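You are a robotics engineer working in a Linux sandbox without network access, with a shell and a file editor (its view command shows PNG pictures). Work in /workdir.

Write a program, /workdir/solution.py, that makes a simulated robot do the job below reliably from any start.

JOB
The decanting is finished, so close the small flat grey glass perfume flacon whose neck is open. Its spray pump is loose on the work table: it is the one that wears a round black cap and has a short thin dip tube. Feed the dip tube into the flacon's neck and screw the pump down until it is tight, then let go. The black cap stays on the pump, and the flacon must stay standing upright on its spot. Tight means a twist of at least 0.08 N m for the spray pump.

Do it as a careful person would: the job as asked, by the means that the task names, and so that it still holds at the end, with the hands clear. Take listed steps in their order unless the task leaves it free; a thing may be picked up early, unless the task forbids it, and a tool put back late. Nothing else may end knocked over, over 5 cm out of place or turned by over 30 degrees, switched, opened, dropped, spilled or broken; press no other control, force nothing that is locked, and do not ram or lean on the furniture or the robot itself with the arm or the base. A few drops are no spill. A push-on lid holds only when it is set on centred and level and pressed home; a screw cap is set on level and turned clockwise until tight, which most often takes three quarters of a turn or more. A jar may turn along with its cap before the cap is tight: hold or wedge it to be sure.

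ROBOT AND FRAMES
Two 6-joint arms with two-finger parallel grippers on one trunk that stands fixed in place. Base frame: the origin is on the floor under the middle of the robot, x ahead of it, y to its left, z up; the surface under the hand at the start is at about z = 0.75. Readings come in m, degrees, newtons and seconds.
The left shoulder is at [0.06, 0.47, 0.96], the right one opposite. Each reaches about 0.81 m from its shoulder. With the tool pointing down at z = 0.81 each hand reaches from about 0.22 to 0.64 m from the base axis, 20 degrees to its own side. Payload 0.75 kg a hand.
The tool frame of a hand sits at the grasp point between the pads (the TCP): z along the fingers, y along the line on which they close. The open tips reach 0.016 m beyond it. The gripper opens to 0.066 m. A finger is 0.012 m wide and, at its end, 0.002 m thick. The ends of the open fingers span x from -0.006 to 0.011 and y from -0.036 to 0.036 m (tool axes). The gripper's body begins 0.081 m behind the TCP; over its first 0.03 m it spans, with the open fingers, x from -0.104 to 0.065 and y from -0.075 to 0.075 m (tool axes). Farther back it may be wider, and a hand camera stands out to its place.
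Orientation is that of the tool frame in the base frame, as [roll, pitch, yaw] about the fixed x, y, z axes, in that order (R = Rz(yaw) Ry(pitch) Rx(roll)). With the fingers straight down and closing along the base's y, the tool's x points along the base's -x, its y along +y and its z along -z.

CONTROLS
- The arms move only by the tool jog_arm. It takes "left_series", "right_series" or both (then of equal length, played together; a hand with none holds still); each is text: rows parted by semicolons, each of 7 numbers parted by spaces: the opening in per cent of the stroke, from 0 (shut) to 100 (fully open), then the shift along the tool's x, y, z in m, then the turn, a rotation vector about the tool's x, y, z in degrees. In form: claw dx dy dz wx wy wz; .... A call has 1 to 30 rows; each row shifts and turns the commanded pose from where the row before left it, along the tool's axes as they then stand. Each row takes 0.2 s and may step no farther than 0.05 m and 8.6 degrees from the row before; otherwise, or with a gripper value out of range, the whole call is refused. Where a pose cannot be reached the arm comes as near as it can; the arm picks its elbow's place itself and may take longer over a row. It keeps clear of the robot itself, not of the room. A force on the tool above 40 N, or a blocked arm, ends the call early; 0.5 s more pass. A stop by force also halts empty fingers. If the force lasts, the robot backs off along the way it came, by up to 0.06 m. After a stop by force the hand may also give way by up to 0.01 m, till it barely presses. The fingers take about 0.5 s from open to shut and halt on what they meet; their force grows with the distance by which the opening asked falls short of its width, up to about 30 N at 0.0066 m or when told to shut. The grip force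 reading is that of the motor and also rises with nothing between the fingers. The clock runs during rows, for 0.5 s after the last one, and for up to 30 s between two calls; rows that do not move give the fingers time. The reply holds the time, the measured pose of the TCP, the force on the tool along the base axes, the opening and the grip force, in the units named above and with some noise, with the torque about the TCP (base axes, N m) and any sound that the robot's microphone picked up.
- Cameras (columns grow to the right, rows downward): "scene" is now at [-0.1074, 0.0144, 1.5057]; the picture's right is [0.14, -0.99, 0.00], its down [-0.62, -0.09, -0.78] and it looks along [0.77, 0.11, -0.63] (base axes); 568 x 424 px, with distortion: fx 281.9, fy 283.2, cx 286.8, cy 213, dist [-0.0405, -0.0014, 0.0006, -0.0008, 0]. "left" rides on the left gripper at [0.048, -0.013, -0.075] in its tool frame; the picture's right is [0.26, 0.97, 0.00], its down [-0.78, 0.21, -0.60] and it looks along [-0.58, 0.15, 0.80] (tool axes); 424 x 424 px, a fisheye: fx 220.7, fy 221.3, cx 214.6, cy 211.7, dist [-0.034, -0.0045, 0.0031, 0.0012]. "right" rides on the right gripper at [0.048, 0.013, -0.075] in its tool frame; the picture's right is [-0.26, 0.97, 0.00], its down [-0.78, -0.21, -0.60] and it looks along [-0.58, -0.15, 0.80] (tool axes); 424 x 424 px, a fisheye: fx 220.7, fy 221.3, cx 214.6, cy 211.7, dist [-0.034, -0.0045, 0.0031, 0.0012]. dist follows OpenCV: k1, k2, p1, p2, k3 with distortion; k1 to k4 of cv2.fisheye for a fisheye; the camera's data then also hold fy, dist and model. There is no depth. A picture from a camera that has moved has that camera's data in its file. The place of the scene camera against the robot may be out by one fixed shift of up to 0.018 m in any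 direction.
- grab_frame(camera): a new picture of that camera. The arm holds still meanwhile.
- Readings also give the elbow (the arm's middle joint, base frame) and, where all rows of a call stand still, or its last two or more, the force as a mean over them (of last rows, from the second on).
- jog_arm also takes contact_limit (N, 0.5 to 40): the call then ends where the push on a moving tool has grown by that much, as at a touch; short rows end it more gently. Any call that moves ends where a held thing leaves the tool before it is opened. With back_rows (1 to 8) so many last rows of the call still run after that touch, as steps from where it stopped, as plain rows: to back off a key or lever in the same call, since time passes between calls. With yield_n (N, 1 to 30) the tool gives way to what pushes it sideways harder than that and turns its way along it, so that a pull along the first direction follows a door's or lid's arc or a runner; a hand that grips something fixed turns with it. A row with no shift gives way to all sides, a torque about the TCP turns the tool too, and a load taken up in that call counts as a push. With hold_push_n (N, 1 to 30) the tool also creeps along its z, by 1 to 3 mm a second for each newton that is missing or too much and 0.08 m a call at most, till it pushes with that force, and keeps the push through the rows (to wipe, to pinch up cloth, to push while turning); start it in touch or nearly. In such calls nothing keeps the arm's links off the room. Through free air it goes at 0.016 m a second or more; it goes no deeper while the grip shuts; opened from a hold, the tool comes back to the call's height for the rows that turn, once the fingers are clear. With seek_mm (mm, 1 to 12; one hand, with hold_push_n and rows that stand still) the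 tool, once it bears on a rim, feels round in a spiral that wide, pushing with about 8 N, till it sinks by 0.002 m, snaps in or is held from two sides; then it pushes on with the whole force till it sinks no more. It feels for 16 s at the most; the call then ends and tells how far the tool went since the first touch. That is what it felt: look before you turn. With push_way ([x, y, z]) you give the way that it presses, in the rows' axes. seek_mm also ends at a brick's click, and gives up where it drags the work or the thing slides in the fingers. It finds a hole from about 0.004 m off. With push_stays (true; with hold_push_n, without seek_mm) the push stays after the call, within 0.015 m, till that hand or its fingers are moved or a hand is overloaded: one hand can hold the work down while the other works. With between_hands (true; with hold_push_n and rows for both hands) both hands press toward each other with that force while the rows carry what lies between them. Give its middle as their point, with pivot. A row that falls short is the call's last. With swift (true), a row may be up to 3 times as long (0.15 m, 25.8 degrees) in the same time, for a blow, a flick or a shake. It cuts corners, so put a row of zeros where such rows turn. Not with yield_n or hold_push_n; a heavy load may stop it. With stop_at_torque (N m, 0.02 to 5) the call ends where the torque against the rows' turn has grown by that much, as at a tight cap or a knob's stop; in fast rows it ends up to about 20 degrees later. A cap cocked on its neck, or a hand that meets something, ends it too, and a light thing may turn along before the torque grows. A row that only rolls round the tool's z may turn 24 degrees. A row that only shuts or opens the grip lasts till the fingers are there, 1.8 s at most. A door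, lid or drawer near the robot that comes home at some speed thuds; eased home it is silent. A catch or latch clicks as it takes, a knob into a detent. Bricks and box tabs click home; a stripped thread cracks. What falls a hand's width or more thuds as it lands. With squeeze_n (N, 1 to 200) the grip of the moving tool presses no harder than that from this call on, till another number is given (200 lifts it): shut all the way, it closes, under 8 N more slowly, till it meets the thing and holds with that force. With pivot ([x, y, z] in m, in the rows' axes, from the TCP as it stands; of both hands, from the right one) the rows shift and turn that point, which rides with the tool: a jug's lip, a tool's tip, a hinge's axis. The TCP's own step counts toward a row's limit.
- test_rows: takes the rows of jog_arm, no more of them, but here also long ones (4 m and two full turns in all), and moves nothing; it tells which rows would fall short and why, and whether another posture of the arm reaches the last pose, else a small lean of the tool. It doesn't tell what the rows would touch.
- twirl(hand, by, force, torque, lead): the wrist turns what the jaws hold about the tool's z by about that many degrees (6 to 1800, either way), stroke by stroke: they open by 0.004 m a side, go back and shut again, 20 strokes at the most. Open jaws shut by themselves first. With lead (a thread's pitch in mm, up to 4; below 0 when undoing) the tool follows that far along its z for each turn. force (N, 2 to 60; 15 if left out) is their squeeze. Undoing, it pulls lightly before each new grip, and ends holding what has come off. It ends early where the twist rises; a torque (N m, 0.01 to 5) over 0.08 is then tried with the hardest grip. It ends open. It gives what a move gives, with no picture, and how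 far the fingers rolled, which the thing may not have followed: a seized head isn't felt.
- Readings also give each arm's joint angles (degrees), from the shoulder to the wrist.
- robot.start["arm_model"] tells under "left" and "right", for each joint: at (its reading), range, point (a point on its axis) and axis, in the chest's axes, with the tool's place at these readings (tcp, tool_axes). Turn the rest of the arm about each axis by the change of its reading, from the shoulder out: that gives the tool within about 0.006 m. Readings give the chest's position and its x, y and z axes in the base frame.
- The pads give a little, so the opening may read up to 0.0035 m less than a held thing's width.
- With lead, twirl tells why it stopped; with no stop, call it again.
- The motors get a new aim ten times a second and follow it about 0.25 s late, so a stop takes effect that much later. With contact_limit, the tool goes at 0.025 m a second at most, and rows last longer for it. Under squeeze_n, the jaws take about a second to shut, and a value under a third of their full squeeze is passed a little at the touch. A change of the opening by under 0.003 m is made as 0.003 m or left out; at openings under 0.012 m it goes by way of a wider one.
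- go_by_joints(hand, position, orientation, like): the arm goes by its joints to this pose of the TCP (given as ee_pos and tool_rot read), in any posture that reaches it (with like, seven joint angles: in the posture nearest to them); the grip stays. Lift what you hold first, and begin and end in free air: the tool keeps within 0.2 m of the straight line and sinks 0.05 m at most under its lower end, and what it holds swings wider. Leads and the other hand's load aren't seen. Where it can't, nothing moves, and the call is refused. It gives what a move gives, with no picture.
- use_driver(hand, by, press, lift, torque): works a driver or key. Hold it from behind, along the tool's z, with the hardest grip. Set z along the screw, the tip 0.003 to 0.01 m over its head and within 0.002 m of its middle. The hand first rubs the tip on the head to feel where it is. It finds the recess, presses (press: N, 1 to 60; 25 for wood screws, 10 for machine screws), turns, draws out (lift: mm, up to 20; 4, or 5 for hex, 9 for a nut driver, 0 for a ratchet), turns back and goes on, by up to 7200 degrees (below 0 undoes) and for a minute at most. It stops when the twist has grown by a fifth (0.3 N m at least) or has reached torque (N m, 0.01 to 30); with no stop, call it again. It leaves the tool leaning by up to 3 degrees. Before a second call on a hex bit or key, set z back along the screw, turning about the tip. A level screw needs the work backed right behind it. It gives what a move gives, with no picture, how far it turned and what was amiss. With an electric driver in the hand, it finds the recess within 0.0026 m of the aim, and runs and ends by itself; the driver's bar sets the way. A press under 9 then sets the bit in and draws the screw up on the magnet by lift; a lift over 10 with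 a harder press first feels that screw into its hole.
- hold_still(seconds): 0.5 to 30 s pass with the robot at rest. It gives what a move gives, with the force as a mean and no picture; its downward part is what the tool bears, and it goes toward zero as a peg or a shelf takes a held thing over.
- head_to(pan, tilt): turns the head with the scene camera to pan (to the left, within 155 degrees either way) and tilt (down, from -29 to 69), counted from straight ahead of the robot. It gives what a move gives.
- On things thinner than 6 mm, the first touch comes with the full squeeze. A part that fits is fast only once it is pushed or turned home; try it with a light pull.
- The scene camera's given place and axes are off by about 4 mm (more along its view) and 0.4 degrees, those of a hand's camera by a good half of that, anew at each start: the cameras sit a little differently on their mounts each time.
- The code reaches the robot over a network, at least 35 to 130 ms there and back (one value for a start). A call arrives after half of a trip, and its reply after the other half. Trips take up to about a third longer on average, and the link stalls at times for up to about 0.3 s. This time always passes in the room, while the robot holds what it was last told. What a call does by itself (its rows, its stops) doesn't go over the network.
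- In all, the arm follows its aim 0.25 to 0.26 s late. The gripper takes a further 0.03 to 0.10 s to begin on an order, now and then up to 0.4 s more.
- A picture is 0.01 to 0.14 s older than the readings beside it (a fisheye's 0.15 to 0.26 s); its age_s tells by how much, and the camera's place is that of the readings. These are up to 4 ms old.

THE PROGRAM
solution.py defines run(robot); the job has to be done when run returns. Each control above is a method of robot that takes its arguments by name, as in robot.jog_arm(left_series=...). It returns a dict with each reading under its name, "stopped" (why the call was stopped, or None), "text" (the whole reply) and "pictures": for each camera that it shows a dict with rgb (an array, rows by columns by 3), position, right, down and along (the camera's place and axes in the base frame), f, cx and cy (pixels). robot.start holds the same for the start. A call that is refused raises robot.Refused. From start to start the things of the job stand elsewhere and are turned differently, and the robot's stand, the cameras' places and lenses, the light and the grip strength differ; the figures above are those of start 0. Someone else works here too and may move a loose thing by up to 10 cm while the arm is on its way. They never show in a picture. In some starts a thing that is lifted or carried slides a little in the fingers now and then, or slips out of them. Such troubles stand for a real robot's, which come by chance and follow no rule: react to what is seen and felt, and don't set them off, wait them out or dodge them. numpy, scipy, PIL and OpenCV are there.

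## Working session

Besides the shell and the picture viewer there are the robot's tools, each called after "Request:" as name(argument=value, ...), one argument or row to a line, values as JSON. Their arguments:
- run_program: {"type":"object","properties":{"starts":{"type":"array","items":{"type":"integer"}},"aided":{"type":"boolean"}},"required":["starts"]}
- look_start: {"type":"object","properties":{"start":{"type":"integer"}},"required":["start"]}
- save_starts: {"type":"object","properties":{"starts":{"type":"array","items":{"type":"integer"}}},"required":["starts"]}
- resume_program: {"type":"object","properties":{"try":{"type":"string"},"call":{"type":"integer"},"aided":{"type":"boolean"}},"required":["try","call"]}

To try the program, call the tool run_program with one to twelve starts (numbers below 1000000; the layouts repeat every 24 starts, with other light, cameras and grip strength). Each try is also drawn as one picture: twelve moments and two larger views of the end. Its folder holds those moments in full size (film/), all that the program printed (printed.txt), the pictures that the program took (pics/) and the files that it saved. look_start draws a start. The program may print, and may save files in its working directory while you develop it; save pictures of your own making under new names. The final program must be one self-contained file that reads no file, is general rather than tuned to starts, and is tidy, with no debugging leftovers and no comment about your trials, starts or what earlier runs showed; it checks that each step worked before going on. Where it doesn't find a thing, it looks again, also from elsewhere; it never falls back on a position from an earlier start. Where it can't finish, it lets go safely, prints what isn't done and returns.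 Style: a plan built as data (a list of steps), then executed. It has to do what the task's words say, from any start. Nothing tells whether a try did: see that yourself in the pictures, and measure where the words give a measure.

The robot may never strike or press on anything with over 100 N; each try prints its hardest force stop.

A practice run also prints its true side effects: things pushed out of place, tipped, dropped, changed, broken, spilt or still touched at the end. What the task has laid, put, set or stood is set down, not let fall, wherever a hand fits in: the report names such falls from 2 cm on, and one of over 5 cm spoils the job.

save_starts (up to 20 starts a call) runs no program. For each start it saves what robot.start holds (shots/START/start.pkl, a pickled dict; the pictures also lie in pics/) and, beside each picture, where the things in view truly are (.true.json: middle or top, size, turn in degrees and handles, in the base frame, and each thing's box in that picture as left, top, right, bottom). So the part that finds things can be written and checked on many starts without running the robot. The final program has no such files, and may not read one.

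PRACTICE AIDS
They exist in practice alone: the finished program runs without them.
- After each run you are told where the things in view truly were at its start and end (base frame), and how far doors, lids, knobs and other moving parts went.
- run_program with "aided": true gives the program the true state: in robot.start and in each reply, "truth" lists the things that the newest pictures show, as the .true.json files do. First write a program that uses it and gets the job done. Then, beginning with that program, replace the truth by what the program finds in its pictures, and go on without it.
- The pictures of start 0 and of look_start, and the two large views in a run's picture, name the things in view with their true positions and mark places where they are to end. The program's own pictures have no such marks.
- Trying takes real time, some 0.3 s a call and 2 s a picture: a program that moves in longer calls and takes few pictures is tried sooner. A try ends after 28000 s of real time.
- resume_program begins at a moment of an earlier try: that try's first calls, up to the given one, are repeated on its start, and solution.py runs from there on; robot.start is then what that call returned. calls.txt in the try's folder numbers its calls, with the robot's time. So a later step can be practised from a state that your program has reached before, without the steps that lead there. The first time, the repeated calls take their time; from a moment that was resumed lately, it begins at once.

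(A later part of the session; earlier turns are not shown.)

```bash
cd /workdir; wc -l src/*.py; cat build.sh; cat src/a_geometry.py src/c_arm.py
```

```text
  103 src/a_geometry.py
  373 src/b_vision.py
  259 src/c_arm.py
  214 src/d_planning.py
  539 src/e_job.py
   52 src/h_plan.py
 1540 total
#!/bin/bash
cd /workdir; cat src/*.py > solution.py
for f in "$@"; do cat dev/$f.py >> solution.py; done
python -c "import ast;ast.parse(open('solution.py').read())" && wc -l solution.py
"""Close the small perfume flacon: feed its spray pump into the neck and screw it tight."""
from collections import namedtuple
from functools import partial
from itertools import product

import cv2
import numpy as np
from scipy.linalg import block_diag
from scipy.spatial.transform import Rotation

UP = np.array([0.0, 0.0, 1.0])
LEVEL = np.array([1.0, 1.0, 0.0])
TABLE = 0.75

# The pump, measured along its axis from the middle of its black cap.
CAP_RADIUS, CAP_HALF, HOUSING_END, TUBE_END = 0.011, 0.014, 0.022, 0.047
# The flacon, measured from the middle of its mouth.
FLACON_HEIGHT, FLACON_HALF_WIDTH, FLACON_HALF_DEPTH = 0.052, 0.027, 0.0115
SEATED = 0.008          # height of the cap's middle over the mouth when the pump sits on the thread


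class Setback(Exception):
    """A step did not work out."""


# ---------------------------------------------------------------- geometry

def unit(v):
    v = np.asarray(v, float)
    return v / np.linalg.norm(v, axis=-1, keepdims=True)


def length(v):
    return np.linalg.norm(v, axis=-1)


def turn(vector):
    """Rotation matrix of a rotation vector in degrees."""
    return Rotation.from_rotvec(vector, degrees=True).as_matrix()


def turn_vector(matrix):
    return Rotation.from_matrix(matrix).as_rotvec(degrees=True)


def about(axis, degrees):
    """Rotation matrices about one of the base axes."""
    angle = np.radians(np.asarray(degrees, float))
    k = "xyz".index(axis)
    i, j = (k + 1) % 3, (k + 2) % 3
    matrix = np.zeros(angle.shape + (3, 3))
    matrix[..., k, k] = 1
    matrix[..., i, i] = matrix[..., j, j] = np.cos(angle)
    matrix[..., j, i], matrix[..., i, j] = np.sin(angle), -np.sin(angle)
    return matrix


def apply(matrix, vector):
    return (matrix @ np.asarray(vector, float)[..., None])[..., 0]


def heading(degrees):
    return about("z", degrees)[..., 0]


def azimuth(v):
    return np.degrees(np.arctan2(v[..., 1], v[..., 0]))


def wrap(degrees, period=360):
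    return (degrees + period / 2) % period - period / 2


def frame(z, y):
    z = unit(z)
    y = unit(y - z * (y @ z))
    return np.column_stack([np.cross(y, z), y, z])


def righting(direction):
    """The least rotation that points a downward direction straight down."""
    return turn(np.degrees(np.cross(direction, -UP)))


def leaning(toward, lean, spin=0.0):
    """Tool axes with the fingers `lean` degrees off the vertical, pointing to the azimuth `toward`.

    With no spin the hand camera is on the lower side."""
    return about("z", toward) @ about("y", 180.0 - np.asarray(lean)) @ about("z", spin)


def ring(radius, z, count=24):
    return heading(np.arange(count) * 360 / count) * radius + z * UP


def slab(a, b, chamfer, z):
    return np.array([[i * x, j * y, z] for i in (1, -1) for j in (1, -1)
                     for x, y in ((a, b - chamfer), (a - chamfer, b))])


def choices(*ranges):
    """Every combination of the given values, as one array for each range."""
    return np.array(list(product(*ranges)), float).T


# ---------------------------------------------------------------- arms

FULL_OPENING = 0.066
REACH = 0.578                                           # farther out, joint friction reads as a large force
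PLAY = np.array([0.16, 0.63, 0.4, 0.2, 0.2, 0.2])       # degrees by which friction holds each joint back
MOST_BIAS = np.array([0.3, 0.4, 0.7, 0.8, 0.8, 0.8])    # and by which its sag may differ from the usual
STIFFNESS = np.array([5.0, 5.4, 7.0, 1.0, 1.0, 1.0])    # N m per degree
SHOULDER = np.eye(6)[1]

Posture = namedtuple("Posture", "place axes elbow wrist")


class Linkage:
    """Kinematics of one arm, for many poses at once, with the wrist always bent the same way."""

    def __init__(self, start, side):
        model = start["arm_model"][side]
        shoulder, elbow, wrist = np.array(model["point"])[[1, 3, 5]]
        self.sign = -1 if side == "left" else 1
        self.shoulder = np.array(start["chest position"]) + shoulder
        self.upper, self.fore = length(elbow - shoulder), length(wrist - elbow)
        self.hand = length(np.array(model["tcp"]) - wrist)
        ahead = (elbow - shoulder) @ heading(self.sign * model["at"][0])
        self.crank = np.degrees(np.arctan2(ahead, (elbow - shoulder)[2])) - model["at"][1]
        self.limits = np.delete(np.array(model["range"]), 2, 0) + [4, -4]
        self.limits[2, 0] = self.bend(REACH) + self.crank
        self.limits[4, 0] = 12

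    def bend(self, distance):
        cosine = (distance ** 2 - self.upper ** 2 - self.fore ** 2) / (2 * self.upper * self.fore)
        return np.degrees(np.arccos(np.clip(cosine, -1, 1)))

    def posture(self, joints):
        q = np.moveaxis(np.asarray(joints), -1, 0)
        base = about("z", self.sign * q[0])
        elbow = self.shoulder + (base @ about("y", q[1] + self.crank))[..., 2] * self.upper
        fore = base @ about("y", q[1] + q[2])
        wrist = elbow + fore[..., 2] * self.fore
        axes = fore @ about("z", self.sign * q[3]) @ about("y", q[4]) @ about("z", self.sign * q[5])
        return Posture(wrist + axes[..., 2] * self.hand, axes, elbow, wrist)

    def joints(self, place, axes):
        wrist = place - axes[..., 2] * self.hand - self.shoulder
        bend = self.bend(length(wrist))
        lifted = np.arctan2(self.fore * np.sin(np.radians(bend)), self.upper + self.fore * np.cos(np.radians(bend)))
        pitch = np.degrees(np.arctan2(length(wrist[..., :2]), wrist[..., 2]) - lifted)
        m = np.swapaxes(about("z", azimuth(wrist)) @ about("y", pitch + bend), -1, -2) @ axes
        return np.stack([self.sign * azimuth(wrist), pitch - self.crank, bend + self.crank,
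                         self.sign * azimuth(m[..., 2]), np.degrees(np.arccos(np.clip(m[..., 2, 2], -1, 1))),
                         self.sign * np.degrees(np.arctan2(m[..., 2, 1], -m[..., 2, 0]))], -1)

    def slack(self, joints):
        """Degrees to the nearest limit; below zero where the posture is not to be used."""
        return np.minimum(joints - self.limits[:, 0], self.limits[:, 1] - joints).min(-1)

    def jacobian(self, joints):
        """Shift (m) and turn (degrees) of the tool for each degree of each joint."""
        now, moved = self.posture(joints), self.posture(joints + 0.01 * np.eye(6))
        return np.hstack([moved.place - now.place, turn_vector(moved.axes @ now.axes.T)]).T / 0.01

    def band(self, joints):
        """The middle and the half width of the commands that leave these joints standing.

        The shoulder sags and sticks the more, the farther out it carries the wrist."""
        out = length((self.posture(joints).wrist - self.shoulder)[:2])
        return joints + SHOULDER * (0.72 - 2.8 * out), PLAY + SHOULDER * 1.1 * out

    def bearing(self, joints, force):
        """By how much the commands must lead for the tool to bear down with this force."""
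        return -np.degrees(self.jacobian(joints)[2]) * force / STIFFNESS


class Link:
    """The robot and its latest readings."""

    def __init__(self, robot):
        self.robot, self.readings = robot, robot.start

    def call(self, control, **arguments):
        try:
            reply = getattr(self.robot, control)(**arguments)
        except self.robot.Refused as refusal:
            raise Setback(f"{control} was refused: {refusal}") from refusal
        self.readings = {**self.readings, **reply}
        return reply

    def view(self, camera, hand=None):
        return View(self.call("grab_frame", camera=camera)["pictures"][camera], hand)


class Arm:
    """One arm, steered by its joints so that their play and sag can be allowed for."""

    def __init__(self, link, side):
        self.link, self.side = link, side
        self.linkage = Linkage(link.robot.start, side)
        self.camera = np.array([0.048, 0.013 * self.linkage.sign, -0.075])
        self.opening = min(float(self.read("gripper_width")), FULL_OPENING)
        self.load = None            # the held pump, in the tool's frame
        self.aim = self.joints      # the joints as commanded
        self.bias = np.zeros(6)     # how far the friction's band has been found to be off

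    def read(self, name):
        return np.array(self.link.readings[f"{self.side}_{name}"], float)

    @property
    def place(self):
        return self.read("ee_pos")

    @property
    def axes(self):
        return Rotation.from_euler("xyz", self.read("tool_rot"), degrees=True).as_matrix()

    @property
    def joints(self):
        """The joint readings, refined by the finer reading of the tool's place."""
        joints = np.delete(self.read("joint angles"), 2)
        miss = self.place - self.linkage.posture(joints).place
        system = np.vstack([self.linkage.jacobian(joints)[:3] * 1000, np.eye(6)])
        return joints + np.linalg.lstsq(system, np.r_[miss * 1000, np.zeros(6)], rcond=None)[0]

    @property
    def strain(self):
        """Where each command lies within the friction's band: at -1 or 1 the joint is about to move."""
        middle, play = self.linkage.band(self.joints)
        return (self.aim - middle - self.bias) / play

    def in_base(self, sight):
        return Sight(self.place + self.axes @ sight.place, self.axes @ sight.axes, sight.score)

    def in_tool(self, sight):
        return Sight((sight.place - self.place) @ self.axes, self.axes.T @ sight.axes, sight.score)

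    def view(self):
        return self.link.view(self.side, (self.place, self.axes, float(self.read("gripper_width"))))

    def rows(self, aims, pace):
        """Rows that lead the command through these joint values, at a share of the greatest pace."""
        joints = [self.aim]
        for aim in aims:
            fine = self.linkage.posture(np.linspace(joints[-1], aim, 9))
            shift = length(np.diff(fine.place, axis=0)).max() * 8
            twist = length(turn_vector(fine.axes[1:] @ fine.axes[:-1].transpose(0, 2, 1))).max() * 8
            count = max(shift / 0.045, twist / 8.2, np.abs(aim - joints[-1]).max() / 10) / pace
            joints.extend(np.linspace(joints[-1], aim, max(1, int(np.ceil(count))) + 1)[1:])
        places, axes, _, _ = self.linkage.posture(np.array(joints))
        return [[*((places[i + 1] - places[i]) @ axes[i]), *turn_vector(axes[i].T @ axes[i + 1])]
                for i in range(len(joints) - 1)]

    def command(self, aims, pace=1.0, rest=1, **options):
        """Send the command through these joint values; returns why it was stopped, or None."""
        claw = 100 * self.opening / FULL_OPENING
        rows = [" ".join(f"{v:.6f}" for v in (claw, *row)) for row in self.rows(aims, pace) + [[0] * 6] * rest]
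        stopped = None
        while rows and not stopped:
            series = {f"{self.side}_series": ";".join(rows[:30])}
            stopped, rows = self.link.call("jog_arm", **series, **options)["stopped"], rows[30:]
        if len(aims):
            self.aim = np.array(aims[-1])
        if stopped or np.abs(self.aim - self.joints).max() > 12:
            self.aim = self.joints
        return stopped

    def lead(self, joints, strain, force=0.0):
        """The command that strains these joints so against their friction and bears down with a force."""
        middle, play = self.linkage.band(joints)
        return middle + self.bias + strain * play + self.linkage.bearing(joints, force)

    def follow(self, path, pace=1.0):
        """Draw the joints along a path, taking up their play wherever they reverse."""
        last, strain, aims = self.joints, self.strain, []
        for joints in path:
            way, far = np.sign(joints - last), np.abs(joints - last)
            needed = np.where(far > 1, way, np.where(far > 0.03, way * np.maximum(way * strain, 0.85), strain))
            if np.abs(needed - strain).max() > 1 and far.max() > 0.6:
                aims.append(self.lead(last, needed))
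            aims.append(self.lead(joints, needed))
            last, strain = joints, needed
        stopped = self.command(aims, pace)
        if stopped:
            raise Setback(f"the {self.side} arm was stopped: {stopped}")
        if length(self.linkage.posture(last).place - self.place) > 0.012:
            raise Setback(f"something holds the {self.side} arm back")
        self.bias = np.clip(self.bias + 0.35 * (far > 1) * np.clip(last - self.joints, -1, 1), -MOST_BIAS, MOST_BIAS)

    def bear_along(self, path, force):
        """Follow a path of one step a row while bearing down with about this force."""
        path = np.array([self.joints, *path])
        speed = np.gradient(path, axis=0) if len(path) > 1 else np.zeros((1, 6))
        loaded, moving = np.sign(self.linkage.bearing(path[0], force)), np.clip(np.abs(speed) / 0.15 - 0.5, 0, 1)
        strains = moving * np.sign(speed) + (1 - moving) * loaded
        stopped = self.command([self.lead(*pair, force) for pair in zip(path, strains)], 3, swift=True)
        if stopped:
            raise Setback(f"the {self.side} arm was stopped: {stopped}")

    def relax(self):
        """Take the push off the tool without moving it."""
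        self.command([self.lead(self.joints, np.clip(self.strain, -0.6, 0.6) * (1 - SHOULDER))])

    def line(self, place, axes):
        """The joints along a straight line from where the tool is."""
        twist = turn_vector(axes @ self.axes.T)
        count = int(np.ceil(max(1, length(place - self.place) / 0.025, length(twist) / 8)))
        share = np.arange(1, count + 1)[:, None] / count
        return self.linkage.joints(self.place + share * (place - self.place), turn(share * twist) @ self.axes)

    def move(self, place, axes=None, within=None, pace=0.6):
        """Move in a straight line, and then trim the pose until it is right to `within` metres."""
        axes = self.axes if axes is None else axes
        path = self.line(place, axes)
        jumps = np.abs(np.diff([self.joints, *path], axis=0)).max()
        if self.linkage.slack(path).min() < min(-9, self.linkage.slack(self.joints) - 1) or jumps > 60:
            raise Setback(f"the {self.side} arm cannot reach there")
        self.follow(path, pace)
        for _ in range(4 if within else 0):
            if length(place - self.place) < within and length(turn_vector(axes @ self.axes.T)) < 1.2:
                break
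            self.trim(place, axes)

    def trim(self, place, axes):
        """A small step toward a pose that avoids reversing the stickiest joints."""
        joints, strain = self.joints, self.strain
        weights = np.repeat([1 / 0.0003, 1 / 0.5], 3)
        system = np.vstack([self.linkage.jacobian(joints) * weights[:, None], 0.7 * np.eye(6)])
        wanted = np.r_[np.r_[place - self.place, turn_vector(axes @ self.axes.T)] * weights, np.zeros(6)]
        options = []
        for used in ([0, 1, 2, 3, 4, 5], [0, 2, 3, 4, 5], [0, 3, 4, 5]):
            change = np.zeros(6)
            change[used] = np.linalg.lstsq(system[:, used], wanted, rcond=None)[0]
            reversing = (change * strain < -0.02) @ [0, 4, 1, 0, 0, 0]
            options.append((((system @ change - wanted) ** 2).sum() + reversing, change))
        self.follow([joints + min(options, key=lambda option: option[0])[1]])

    def lower(self, most, step=0.002, line=None):
        """Go down in short steps, along the plumb line of a pose, until something bears the tool; returns whether it does."""
        start, stalls = self.place, 0
        through, axes = line or (start, self.axes)
        for _ in range(int(most / step) + 12):
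            height = self.place[2]
            if stalls == 2 or start[2] - height > most - step / 2:
                break
            (self.trim if self.strain[1] > 0.7 else self.move)(np.r_[through[:2], height - step], axes)
            stalls = stalls + 1 if height - self.place[2] < 0.4 * step and self.strain[1] > 1.25 else 0
        return start[2] - self.place[2] < most - step / 2

    def open(self, opening):
        if abs(opening - self.opening) > 0.001:
            self.opening, self.load = opening, None
            self.command([], rest=2)

    def shut(self, force):
        self.opening = 0.0
        if self.command([], squeeze_n=force):
            self.command([], squeeze_n=force)

    def holds_cap(self):
        return self.opening == 0 and abs(self.read("gripper_width") - 2 * CAP_RADIUS + 0.001) < 0.004
```

```bash
cd /workdir; cat src/e_job.py
```

```text
# ---------------------------------------------------------------- the job

WORK_CENTRE, WORK_HALF = np.array([0.42, 0.0, TABLE]), (0.23, 0.32)
COMB = list(product((0.34, 0.49), (0.0, 0.17, -0.17)))
MIDWAY = np.array([0.33, 0.0, TABLE])   # both arms reach here
AROUND = np.arange(0, 360, 10)
FEED_GRIP = (FEED_SLANT, 180)
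STAND_OFF = 0.05                        # from this far back the feeding hand sees the whole flacon
SCREW_OPENING = 0.046
DRIFT = 0.007                           # a flacon dragged farther than this is slid back
THREAD = 600                            # degrees that surely take the pump to the end of its thread
PUSH = 6                                # N; keeps the flacon from turning, yet does not prise the cap off the pump

# What has become of the pump.
LOST, AWKWARD, CARRIED, HANDY = "not found", "lying awkwardly", "being moved", "lying within reach"
HELD, SUNK, ON_NECK = "in the hand", "held on the neck", "loose on the neck"
TIGHT, DONE = "tight but unchecked", "done"


class Job:
    def __init__(self, robot):
        self.link = Link(robot)
        self.arms = [Arm(self.link, side) for side in ("left", "right")]
        self.views = [View(robot.start["pictures"]["scene"])]
        self.table = Table(self.views[0])
        self.surveys = 0
        self.state = LOST
        self.pump = None                # where it lies
        self.arm = None                 # the arm that works it
        self.feeds = []                 # the azimuths from which feeding has been tried
        self.feeds_in_grip = 0          # and how often since the pump was last picked up
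        self.watched = None             # the flacon and the held pump as the other hand's camera sees them
        self.stroke = None
        self.turned = 0.0               # degrees by which the pump has been screwed down

    def other(self, arm):
        return self.arms[arm is self.arms[0]]

    @property
    def mouth(self):
        return np.r_[self.table.flacon.place[:2], TABLE + FLACON_HEIGHT]

    @property
    def cap(self):
        """The cap on the neck, where the last picture put it."""
        place, axes, score = self.table.flacon
        return Sight(place + SEATED * axes[:, 2], axes, score)

    @property
    def yaw(self):
        return azimuth(self.table.flacon.axes[:, 0])

    # ---- moving about

    def travel(self, arm, place, axes):
        goal = arm.linkage.joints(place, axes)
        if arm.linkage.slack(goal) < -9:
            raise Setback(f"the {arm.side} arm cannot reach there")
        arm.follow(route(self.table, arm, self.other(arm), goal), pace=0.7 if arm.load else 1.0)

    def park(self, arm):
        toward = 25 * arm.linkage.sign
        place = arm.linkage.shoulder + 0.25 * heading(toward) + 0.07 * UP
        if length(place - arm.place) > 0.03:
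            self.travel(arm, place, leaning(toward, 0))

    def park_both(self):
        for arm in sorted(self.arms, key=lambda arm: -arm.place[2]):
            self.park(arm)

    def backdrop_cost(self, target, sights):
        """How poorly a thing would stand out from what lies behind it along these lines of sight."""
        behind = target + sights * ((target[2] - TABLE) / np.maximum(-sights[..., 2:], 0.01))
        return dazzle(sights) + np.minimum(shortfall(self.table.room(behind), 0.03, 0.025), 3)

    def look_at(self, target, distance, slope):
        """A picture of a target, taken by an empty hand from about this distance and elevation."""
        options = []
        for arm in self.arms:
            places, axes, sights = viewpoints(arm, target)
            costs = (self.table.cost(arm, places, axes, FULL_OPENING) + self.backdrop_cost(target, sights)
                     + ((length(sights) - distance) / 0.03) ** 2 + ((elevation(sights) - slope) / 12) ** 2
                     + shortfall(places[:, 2], TABLE + 0.11, 0.005)
                     + np.abs(arm.linkage.joints(places, axes) - arm.joints).max(1) / 100)
            best = np.argmin(costs)
            options.append((np.inf if arm.load else costs[best], arm, places[best], axes[best]))
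        _, arm, place, axes = options[cheapest([option[0] for option in options], "look at the table")[0]]
        self.park(self.other(arm))
        arm.open(FULL_OPENING)
        self.travel(arm, place, axes)
        return arm.view()

    # ---- finding the things

    def find_flacon(self):
        self.park_both()
        self.link.call("head_to", pan=(0, 10, -10)[self.surveys % 3], tilt=52)
        self.surveys += 1
        self.views = [self.link.view("scene")]
        self.table.chart(self.views[0])
        self.table.flacon = self.locate(search_any_flacon if self.feeds else search_flacon, FLACON_SURE, "the flacon")

    def inspect_neck(self):
        """Once feeding has been tried, the pump may stand on the neck or have fallen off it."""
        if not (self.feeds and self.capped(self.look_at(self.mouth, 0.16, 55), 0.03)):
            self.state = LOST
        elif self.state == LOST:
            self.state = ON_NECK

    def find_pump(self):
        if self.feeds and self.capped(self.views[-1], 0.01):
            self.state = ON_NECK
        else:
            self.pump = self.locate(search_pump, PUMP_SURE, "the pump")
            self.judge_lie()

    def locate(self, search, sure, name):
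        """Follow the head camera's leads, and then comb the table, until a hand's picture shows the thing."""
        def best_in(view):
            below = np.r_[view.eye[:2], TABLE]
            return ranked(sight for sight in search(view, below, 1.2 * (view.eye[2] - TABLE))
                          if elevation(sight.place - view.eye) > 38 and self.table.room(sight.place) > -0.015)[0]

        leads = [lead.place for lead in search(self.views[0], WORK_CENTRE, WORK_HALF)[:3]
                 if lead.score > 0.15 and self.table.room(lead.place) > -0.015]
        best = ranked(map(best_in, self.views[1:]))[0]
        for lead in leads + COMB:
            if best.score > sure:
                break
            self.views.append(self.look_at(np.r_[lead[:2], TABLE + 0.02], 0.2, 70))
            best = best_in(self.views[-1])
        if best.score <= sure:
            raise Setback(f"{name} is not to be seen on the table")
        return best

    def sight_pump(self, view):
        """Find the lying pump in a close picture, near where it was or farther off."""
        for half in (0.05, 0.14):
            self.pump = ranked([search_pump(view, self.pump.place, half)[0], self.pump._replace(score=PUMP_SURE)])[0]
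            if self.pump.score > PUMP_SURE:
                return self.follow_pump(view, 0.003)
        raise Setback("the pump is not where it was seen")

    def follow_pump(self, view, doubt, table=TABLE):
        self.pump = view.at_height(refine(pump_score, view, self.pump, doubt, 0, spin=3, depth=0.005), table + CAP_RADIUS)
        if self.pump.score < PUMP_SEEN:
            raise Setback("the pump is no longer under the hand")

    def sight_flacon(self, view):
        """The flacon in a close picture, near where it was."""
        sight = seek(body_score, view, Sight(self.mouth, about("z", self.yaw), 0), 0.03, SPINS[1:-1])
        sight = refine(open_score, view, sight, 0.002, 1.5, spin=2, depth=0.003, pitch=1)
        if sight.score < FLACON_SEEN:
            raise Setback("the flacon is not where it was seen")
        return sight

    def capped(self, view, reach, tilt=np.eye(3), lean=3):
        """Whether a close picture shows the cap standing on the flacon; if so, the flacon's place is renewed."""
        flacon = seek_closed(view, self.table.flacon, reach, tilt, lean)
        self.table.flacon = flacon or self.table.flacon
        return bool(flacon)

    # ---- picking up and laying down

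    def lying(self):
        """The lying pump's place and the azimuth of its tube."""
        return self.pump.place, azimuth(self.pump.axes[:, 2])

    def grip_cost(self, arm, cap, tube, slant, spin, roll=0.0):
        return self.table.cost(arm, *grip_pose(cap, tube, slant, spin, roll), PICK_OPENING, HOVER) + (roll / 12) ** 2

    def feed_costs(self, arm, towards):
        """How awkward it is to feed the tube with the fingers pointing to these azimuths."""
        near = feed_pose(self.mouth, towards, SEATED)
        far = feed_pose(self.mouth - STAND_OFF * heading(towards), towards, TUBE_END + 0.025)
        return (np.maximum(self.table.cost(arm, *near, 0, 0.07, flacon=False), self.table.cost(arm, *far, 0, flacon=False))
                + self.backdrop_cost(self.mouth, heading(towards) - 0.6 * UP))

    def plan_feed_grip(self):
        """The arm and grip that take the pump as it lies so that it can be stood upright over the neck."""
        costs = [self.grip_cost(arm, *self.lying(), *FEED_GRIP) + self.feed_costs(arm, AROUND).min()
                 for arm in self.arms]
        return min(costs), self.arms[np.argmin(costs)], FEED_GRIP

    def staging_spots(self):
        """Places and azimuths at which the pump would lie well for the feeding grip, with their costs."""
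        x, y, tubes = choices(np.arange(0.27, 0.48, 0.03), np.arange(-0.24, 0.25, 0.03), range(0, 360, 15))
        spots = np.column_stack([x, y, np.full_like(x, TABLE + CAP_RADIUS)])
        costs = np.min([np.maximum(*(self.grip_cost(arm, spots, tubes + off, *FEED_GRIP) for off in (-10, 10)))
                        + self.feed_costs(arm, AROUND).min() for arm in self.arms], 0)
        costs = np.minimum(costs, 25 + 100 * length(spots - MIDWAY))
        for point in (spots, spots + TUBE_END * heading(tubes), spots - 0.1 * heading(tubes)):
            costs += shortfall(self.table.from_flacon(point), 0.07, 0.02)
        costs += shortfall(self.table.room(spots), 0.07, 0.02) + length(spots - self.pump.place) / 0.3
        few = np.argsort(costs)[:600]
        return spots[few], tubes[few], costs[few]

    def plan_carry(self):
        """The arm and grip that can take the pump as it lies and lay it on a good staging spot."""
        spots, tubes, costs = self.staging_spots()
        grips = choices(range(-50, 41, 5), (0, 180), range(-24, 25, 8))
        plans = []
        for arm in self.arms:
            picks = self.grip_cost(arm, *self.lying(), *grips) + (grips[0] / 30) ** 2
            for k in np.argsort(picks)[:12]:
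                onward = (costs + self.grip_cost(arm, spots, tubes, *grips[:2, k])).min()
                plans.append((picks[k] + onward, arm, tuple(grips[:, k])))
        return min(plans, key=lambda plan: plan[0])

    def hover_over_pump(self, planner):
        """Hover over the pump and plan anew by what the hand sees, until the plan holds; gives its arm and grip."""
        plan = planner()
        for _ in range(4):
            cost, arm, grip = plan
            cheapest([cost], "take the pump")
            self.park(self.other(arm))
            arm.open(FULL_OPENING)
            cap, tube = self.lying()
            place, axes = grip_pose(cap, tube, *grip)
            self.travel(arm, np.r_[place[:2], TABLE + 0.018 + HOVER], axes)
            view = arm.view()
            self.sight_pump(view)
            flacon = search_flacon(view, self.pump.place, 0.12)[0]
            if flacon.score > FLACON_SURE:
                self.table.flacon = flacon
            plan = planner()
            near = length((self.pump.place - cap)[:2]) < 0.03 and abs(wrap(self.lying()[1] - tube)) < 20
            if near and self.grip_cost(arm, *self.lying(), *grip) < min(cost, plan[0]) + 3:
                return arm, grip
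        raise Setback("the hand does not come to rest over the pump")

    def pick_up(self, planner, state):
        """Go down round the cap until the fingertips touch the table, grip it and lift it."""
        self.arm, grip = self.hover_over_pump(planner)
        arm = self.arm
        arm.open(PICK_OPENING)
        for height, within, doubt in ((0.06, 0.003, 0.004), (0.03, 0.002, 0.003), (0.014, 0.0015, 0.002)):
            place, axes = grip_pose(*self.lying(), *grip)
            arm.move(place + height * UP, axes, within)
            self.follow_pump(arm.view(), doubt)
        arm.lower(0.028, line=grip_pose(*self.lying(), *grip))
        arm.relax()
        self.follow_pump(arm.view(), 0.002, arm.place[2] + lowest_tip(arm.axes))
        load = arm.in_tool(self.pump)
        arm.shut(30)
        if not arm.holds_cap():
            raise Setback("the fingers missed the cap")
        arm.load = Sight(load.place * [1, 0, 1], frame(load.axes[:, 2] * [1, 0, 1], np.array([0, 1.0, 0])), 0)
        self.state = state
        arm.move(arm.place + HOVER * UP)
        if self.see_load(arm.view()).score < PUMP_SEEN:
            raise Setback("the pump is not to be seen in the fingers")

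    def see_load(self, view, shown=TUBE_END):
        """The pump in the fingers, as it sat there before unless it has plainly shifted or pivoted."""
        arm, score = self.arm, partial(pump_score, shown=shown)
        if not arm.holds_cap():
            raise Setback("the pump has slipped out of the fingers")
        before = arm.in_base(arm.load)
        pump = track(score, view, before, 0.0005)
        if shown == TUBE_END:
            pivoted = seek(score, view, before, 0.009, np.outer(range(-60, 61, 6), arm.axes[:, 1]))
            pump = pivoted if pivoted.score > pump.score + 0.15 else pump
        if pump.score > PUMP_SEEN:
            arm.load = arm.in_tool(pump)
        return arm.in_base(arm.load)._replace(score=pump.score)

    def lay_down(self):
        """Set the held pump down where it will lie well for the feeding grip."""
        arm, (spots, tubes, costs) = self.arm, self.staging_spots()
        tube = arm.in_tool(self.see_load(arm.view())).axes[:, 2]
        grip = np.clip(np.degrees(np.arcsin(tube[2])), -50, 45), 180 * (tube[0] > 0)
        best = cheapest(costs + self.grip_cost(arm, spots, tubes, *grip), "lay the pump down")
        spot, axes = spots[best], grip_pose(spots[best], tubes[best], *grip)[1]
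        self.park(self.other(arm))
        self.travel(arm, spot - axes @ arm.load.place + HOVER * UP, axes)
        self.see_load(arm.view())
        arm.move(spot - axes @ arm.load.place + 0.012 * UP, axes)
        if not arm.lower(0.035, 0.0025):
            raise Setback("the table does not take the pump")
        arm.relax()
        self.pump, self.state = arm.in_base(arm.load), LOST
        arm.open(2 * CAP_RADIUS + 0.006)
        arm.open(PICK_OPENING)
        arm.move(arm.place + HOVER * UP)
        self.sight_pump(arm.view())
        self.judge_lie()

    def judge_lie(self):
        self.state = HANDY if self.plan_feed_grip()[0] < 8 else AWKWARD

    def take_to_move(self):
        self.pick_up(self.plan_carry, CARRIED)

    def take_to_feed(self):
        self.feeds_in_grip = 0
        self.pick_up(self.plan_feed_grip, HELD)

    # ---- feeding the tube into the neck

    def plan_feed(self):
        """The azimuth to which the feeder's fingers point, and a pose from which the other hand looks across them."""
        arm, watcher, mouth = self.arm, self.other(self.arm), self.mouth
        places, axes, sights = viewpoints(watcher, mouth)
        views = (self.table.cost(watcher, places, axes, FULL_OPENING) + self.backdrop_cost(mouth + 0.015 * UP, sights)
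                 + (length(sights) / 0.12) ** 2 + ((elevation(sights) - 36) / 9) ** 2)
        few = np.argsort(views)[:200]
        cover = balls(watcher, watcher.linkage.joints(places[few], axes[few]), FULL_OPENING)
        lines = mouth - sights[few, None] * np.linspace(0.3, 1, 8)[:, None], np.full(8, 0.012)
        costs = self.feed_costs(arm, AROUND)[:, None] + views[few]
        for row, toward in zip(costs, AROUND):
            row += ((1 - np.abs(np.sin(np.radians(azimuth(sights[few]) - toward)))) / 0.15) ** 2
            own = [balls(arm, arm.linkage.joints(*feed_pose(mouth - back * heading(toward), toward, height)), 0)
                   for back, height in ((0, SEATED), (0, 0.05), (0, 0.08), (STAND_OFF, 0.07))]
            gap = np.min([gap_between(cover, each) for each in own], 0)
            row += np.where(gap > 0.015, shortfall(gap, 0.04, 0.01), np.inf)
            row += shortfall(gap_between(lines, own[1]), 0.005, 0.005)
            row += sum(shortfall(abs(wrap(toward - tried)), 30, 10) for tried in self.feeds)
        i, k = cheapest(costs, "feed the tube and watch it")
        self.feeds.append(AROUND[i])
        return AROUND[i], places[few[k]], axes[few[k]]

    def come_over_neck(self):
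        """Hold the pump upright over the flacon, with the other hand's camera looking on."""
        arm, watcher = self.arm, self.other(self.arm)
        self.feeds_in_grip += 1
        toward, *watching = self.plan_feed()
        axes = feed_pose(self.mouth, toward, 0)[1]
        axes = righting(axes @ arm.load.axes[:, 2]) @ axes
        self.park(watcher)
        watcher.open(FULL_OPENING)
        self.travel(arm, self.mouth + (TUBE_END + 0.025) * UP - STAND_OFF * heading(toward) - axes @ arm.load.place, axes)
        self.travel(watcher, *watching)
        watched, flacon = (self.sight_flacon(hand.view()) for hand in (watcher, arm))
        arm.move(flacon.place + (TUBE_END + 0.018) * UP - axes @ arm.load.place, axes, 0.002)
        flacon = refine(body_score, view := arm.view(), flacon, 0.004, 1.5, spin=2, depth=0.002)
        self.table.flacon = refine(open_score, view, flacon, 0.0015, 1, spin=1, depth=0.002)
        pump = self.see_load(view)
        pump = pump._replace(place=pump.place + watched.place - self.table.flacon.place)
        pump = seek(pump_score, watcher.view(), pump, 0.015, offsets(13, 6) @ np.eye(3)[:2])
        self.watched = watched, arm.in_tool(pump)

    def sight_mouth(self, shown):
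        """The way from the cap to the mouth and the tube's direction, by the pictures of both hands.

        Each camera tells well how the neck lies to the side of the tube, and poorly how far behind it."""
        arm, view, score = self.arm, self.arm.view(), open_score if shown else body_score
        self.table.flacon = refine(score, view, self.table.flacon, 0.0015, 0.4, spin=0.5, depth=0.0005)
        sightings = [(view.eye, self.see_load(view, shown), self.table.flacon)]
        view, (flacon, load) = self.other(arm).view(), self.watched
        flacon, whole = track(score, view, flacon, 0.0001), shown == TUBE_END
        pump = refine(partial(pump_score, shown=shown), view, arm.in_base(load), 0.002, 2 if whole else 0.5, depth=0.002 * whole)
        sightings.append((view.eye, pump, flacon))
        self.watched = flacon, arm.in_tool(pump)
        if whole and min(flacon.score / FLACON_SEEN, self.table.flacon.score / FLACON_SEEN, pump.score / PUMP_SEEN) < 0.75:
            raise Setback("the neck or the tube is out of sight")
        axes = arm.in_base(arm.load).axes
        ways, ups = [], [(np.eye(3) / 5 ** 2, UP @ axes)]
        for eye, pump, flacon in sightings:
            basis = pump.axes.T @ frame(pump.place + shown * pump.axes[:, 2] - eye, pump.axes[:, 2])
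            ways.append((basis / np.square([0.0003, 0.0015, 0.008]) @ basis.T, (flacon.place - pump.place) @ pump.axes))
            ups.append((np.outer(basis[:, 0], basis[:, 0]) / 1.5 ** 2, flacon.axes[:, 2] @ pump.axes))
        way, up = (np.linalg.solve(sum(w for w, _ in pairs), sum(w @ v for w, v in pairs)) for pairs in (ways, ups))
        axes = righting(-axes @ unit(up)) @ axes
        return axes @ way, axes[:, 2]

    def aim_tube(self):
        """Stand the pump upright with the tip of its tube just over the mouth."""
        arm = self.arm
        for attempt in range(7):
            way, tube = self.sight_mouth(TUBE_END)
            miss, lean = length((way - TUBE_END * tube)[:2]), np.degrees(length(tube[:2]))
            if miss < 0.003 and lean < 2 + attempt / 2 and -way[2] < TUBE_END + 0.012:
                return
            axes, tube = (righting(tube) @ arm.axes, -UP) if lean > 2 else (arm.axes, tube)
            over = way + (0.007 + min(miss, 0.008) / 3) * UP - TUBE_END * tube
            arm.move(arm.in_base(arm.load).place + over - axes @ arm.load.place, axes, 0.001)
        raise Setback("the tube's tip does not settle over the mouth")

    def enter(self, end, shown, clearance, depth, tries):
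        """Lower the part of the pump that ends at `end` this deep into the mouth.

        Each time that it lands on the rim, the odds of where the mouth truly is are revised."""
        arm, spots = self.arm, offsets(0.003 + clearance, 0.4 * clearance) @ np.eye(3)[:2]
        odds = 1 / (1 + (length(spots) / 0.0018) ** 2) ** 2

        def fits(spot):
            return np.exp(-(length((spots - spot)[..., :2]) / clearance) ** 2)

        for attempt in range(tries):
            if attempt % 5 == 0:
                way, tube = self.sight_mouth(shown)
                rim, axes = arm.place + way - end * tube, arm.axes
                if length((rim - arm.place)[:2]) > 0.007:
                    raise Setback("the tube is not in line with the neck")
            spot = rim + spots[np.argmax(fits(spots[:, None]) @ odds)]
            if not arm.lower(arm.place[2] - rim[2] + depth, line=(spot, axes)):
                return
            odds *= 1 - 0.9 * fits(arm.place - rim)
            arm.move(np.r_[arm.place[:2], max(rim[2], arm.place[2]) + 0.006], axes)
        raise Setback("the pump does not go down into the neck")

    def feed_tube(self):
        self.enter(TUBE_END, TUBE_END, 0.0025, 0.014, 6)

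    def sink_housing(self):
        """Bring the pump down onto the thread; from then on the flacon would come along if it were lifted."""
        for _ in range(2):
            self.enter(HOUSING_END, 0.033, 0.001, 0.007, 25)
            self.state = SUNK
            self.arm.lower(0.016)
            if -self.sight_mouth(0)[0][2] < HOUSING_END - 0.004:
                return
            self.state = HELD
            self.arm.move(self.arm.place + 0.006 * UP)
        raise Setback("the neck does not take the pump")

    def leave_pump(self):
        arm = self.arm
        arm.relax()
        self.table.flacon = self.table.flacon._replace(place=self.mouth)
        self.state, self.turned = ON_NECK, 0.0
        arm.open(2 * CAP_RADIUS + 0.004)
        arm.open(0.044)
        arm.move(arm.place + 0.06 * UP - 0.02 * arm.axes[:, 2])

    # ---- screwing the pump down

    def plan_stroke(self):
        """The arm and the long, upright clockwise stroke round the cap that suit best."""
        plans = []
        for arm, lean, spin in product(self.arms, range(0, 41, 4), (0, 180)):
            axes = leaning(np.arange(0, 360, 5), lean, spin)
            places = screw_place(self.mouth + SEATED * UP, axes)
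            costs = self.table.cost(arm, places, axes, SCREW_OPENING, 0.01, flacon=False)
            joints = arm.linkage.joints(places, axes)
            costs[np.abs(joints - np.roll(joints, 1, 0)).max(1) > 20] = np.inf
            for span in (150, 120, 90, 70):
                along = np.array([np.roll(costs, k) for k in range(span // 5 + 1)])
                worst = 4 * along.max(0) + np.abs(np.roll(joints[:, 5], span // 10)) / 500
                plans.append((worst.min() + lean / 8 + (150 - span) / 40, arm, Stroke(axes[np.argmin(worst)], span)))
        return plans[cheapest([plan[0] for plan in plans], "turn the cap")[0]][1:]

    def sight_cap(self, reach, lean=3):
        view = self.arm.view()
        if not self.capped(view, reach, self.stroke.tilt, lean):
            raise Setback("the cap is not to be seen on the flacon")
        return view

    def learn_stroke(self):
        """Bring the open fingers round the cap and see, at three places of the stroke, how the hand must stand."""
        arm, stroke = self.arm, self.stroke = self.plan_stroke()
        self.park(self.other(arm))
        arm.open(FULL_OPENING)
        axes = stroke.axes(0.5)
        self.travel(arm, screw_place(self.mouth + SEATED * UP, axes) - 0.07 * axes[:, 2], axes)
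        for reach, back in ((0.03, 0.03), (0.008, 0.005)):
            self.sight_cap(reach)
            arm.move(screw_place(self.cap.place, axes) - back * axes[:, 2], axes, 0.002)
        for share in (0.5, 1.0, 0.0):
            axes = stroke.axes(share)
            arm.move(screw_place(self.cap.place, axes) + 0.003 * UP, axes, 0.002, pace=1.0)
            stroke.learn(share, self.sight_cap(0.012).eye, self.cap)
        self.come_round()

    def come_round(self):
        """Bring the open fingers to the beginning of the stroke; gives the angle by which the flacon has turned."""
        arm, yaw = self.arm, self.yaw
        arm.open(SCREW_OPENING)
        place, axes = self.stroke.pose(0.0)
        arm.move(place + 0.002 * UP, axes, pace=1.0)
        self.sight_cap(0.012, lean=0.7)
        self.stroke.renew(self.cap.place)
        return wrap(yaw - self.yaw - 70, 180) + 70

    def grip_cap(self):
        """Take hold of the cap, and slide the flacon back by it if the strokes have dragged it from its spot."""
        arm, stroke = self.arm, self.stroke
        arm.move(*stroke.pose(0.0), within=0.001)
        arm.relax()
        arm.shut(30)
        if not arm.holds_cap():
            raise Setback("the fingers missed the cap")
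        if length(stroke.drift) > DRIFT:
            start = arm.place
            arm.move(start - stroke.drift, pace=0.3)
            stroke.shift((arm.place - start) * LEVEL)

    def release_cap(self):
        self.arm.relax()
        self.arm.open(SCREW_OPENING)
        self.arm.move(self.arm.place + 0.006 * UP)

    def twist(self):
        """Grip the cap, bear down on it, turn it through the stroke and let go; gives the twists felt on the way."""
        arm, twists = self.arm, []
        self.grip_cap()
        for part in [[], *np.array_split(self.stroke.path(arm), 3)]:
            arm.bear_along(part, PUSH)
            twists.append(arm.read("ft_torque") @ arm.axes[:, 2])
        self.release_cap()
        return twists

    def run_down(self):
        """Turn the pump to the end of its thread, pressing the flacon onto the table so that it stays."""
        for _ in range(12):
            self.twist()
            self.turned += self.stroke.span - self.come_round()
            if self.turned > THREAD:
                self.state = TIGHT
                return
        raise Setback("the pump does not run down its thread")

    def check_closed(self):
        if not self.capped(self.look_at(self.mouth, 0.16, 55), 0.03):
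            raise Setback("the cap is not to be seen on the flacon")
        self.park_both()
        self.state = DONE

    # ---- after a setback

    def back_off(self):
        """Let go of a pump that stands on the neck, and raise both hands."""
        if self.state == SUNK:
            self.leave_pump()
        for arm in self.arms:
            if arm.load and not arm.holds_cap():
                arm.load, self.state = None, LOST
            if not arm.load and arm.opening < PICK_OPENING:
                arm.relax()
                arm.open(PICK_OPENING)
            if arm.place[2] < TABLE + 0.13:
                arm.move(np.r_[arm.place[:2], TABLE + 0.135])
        if self.state in (AWKWARD, HANDY):
            self.state = LOST
        if self.state == HELD and self.feeds_in_grip >= 2:
            self.state = CARRIED
```

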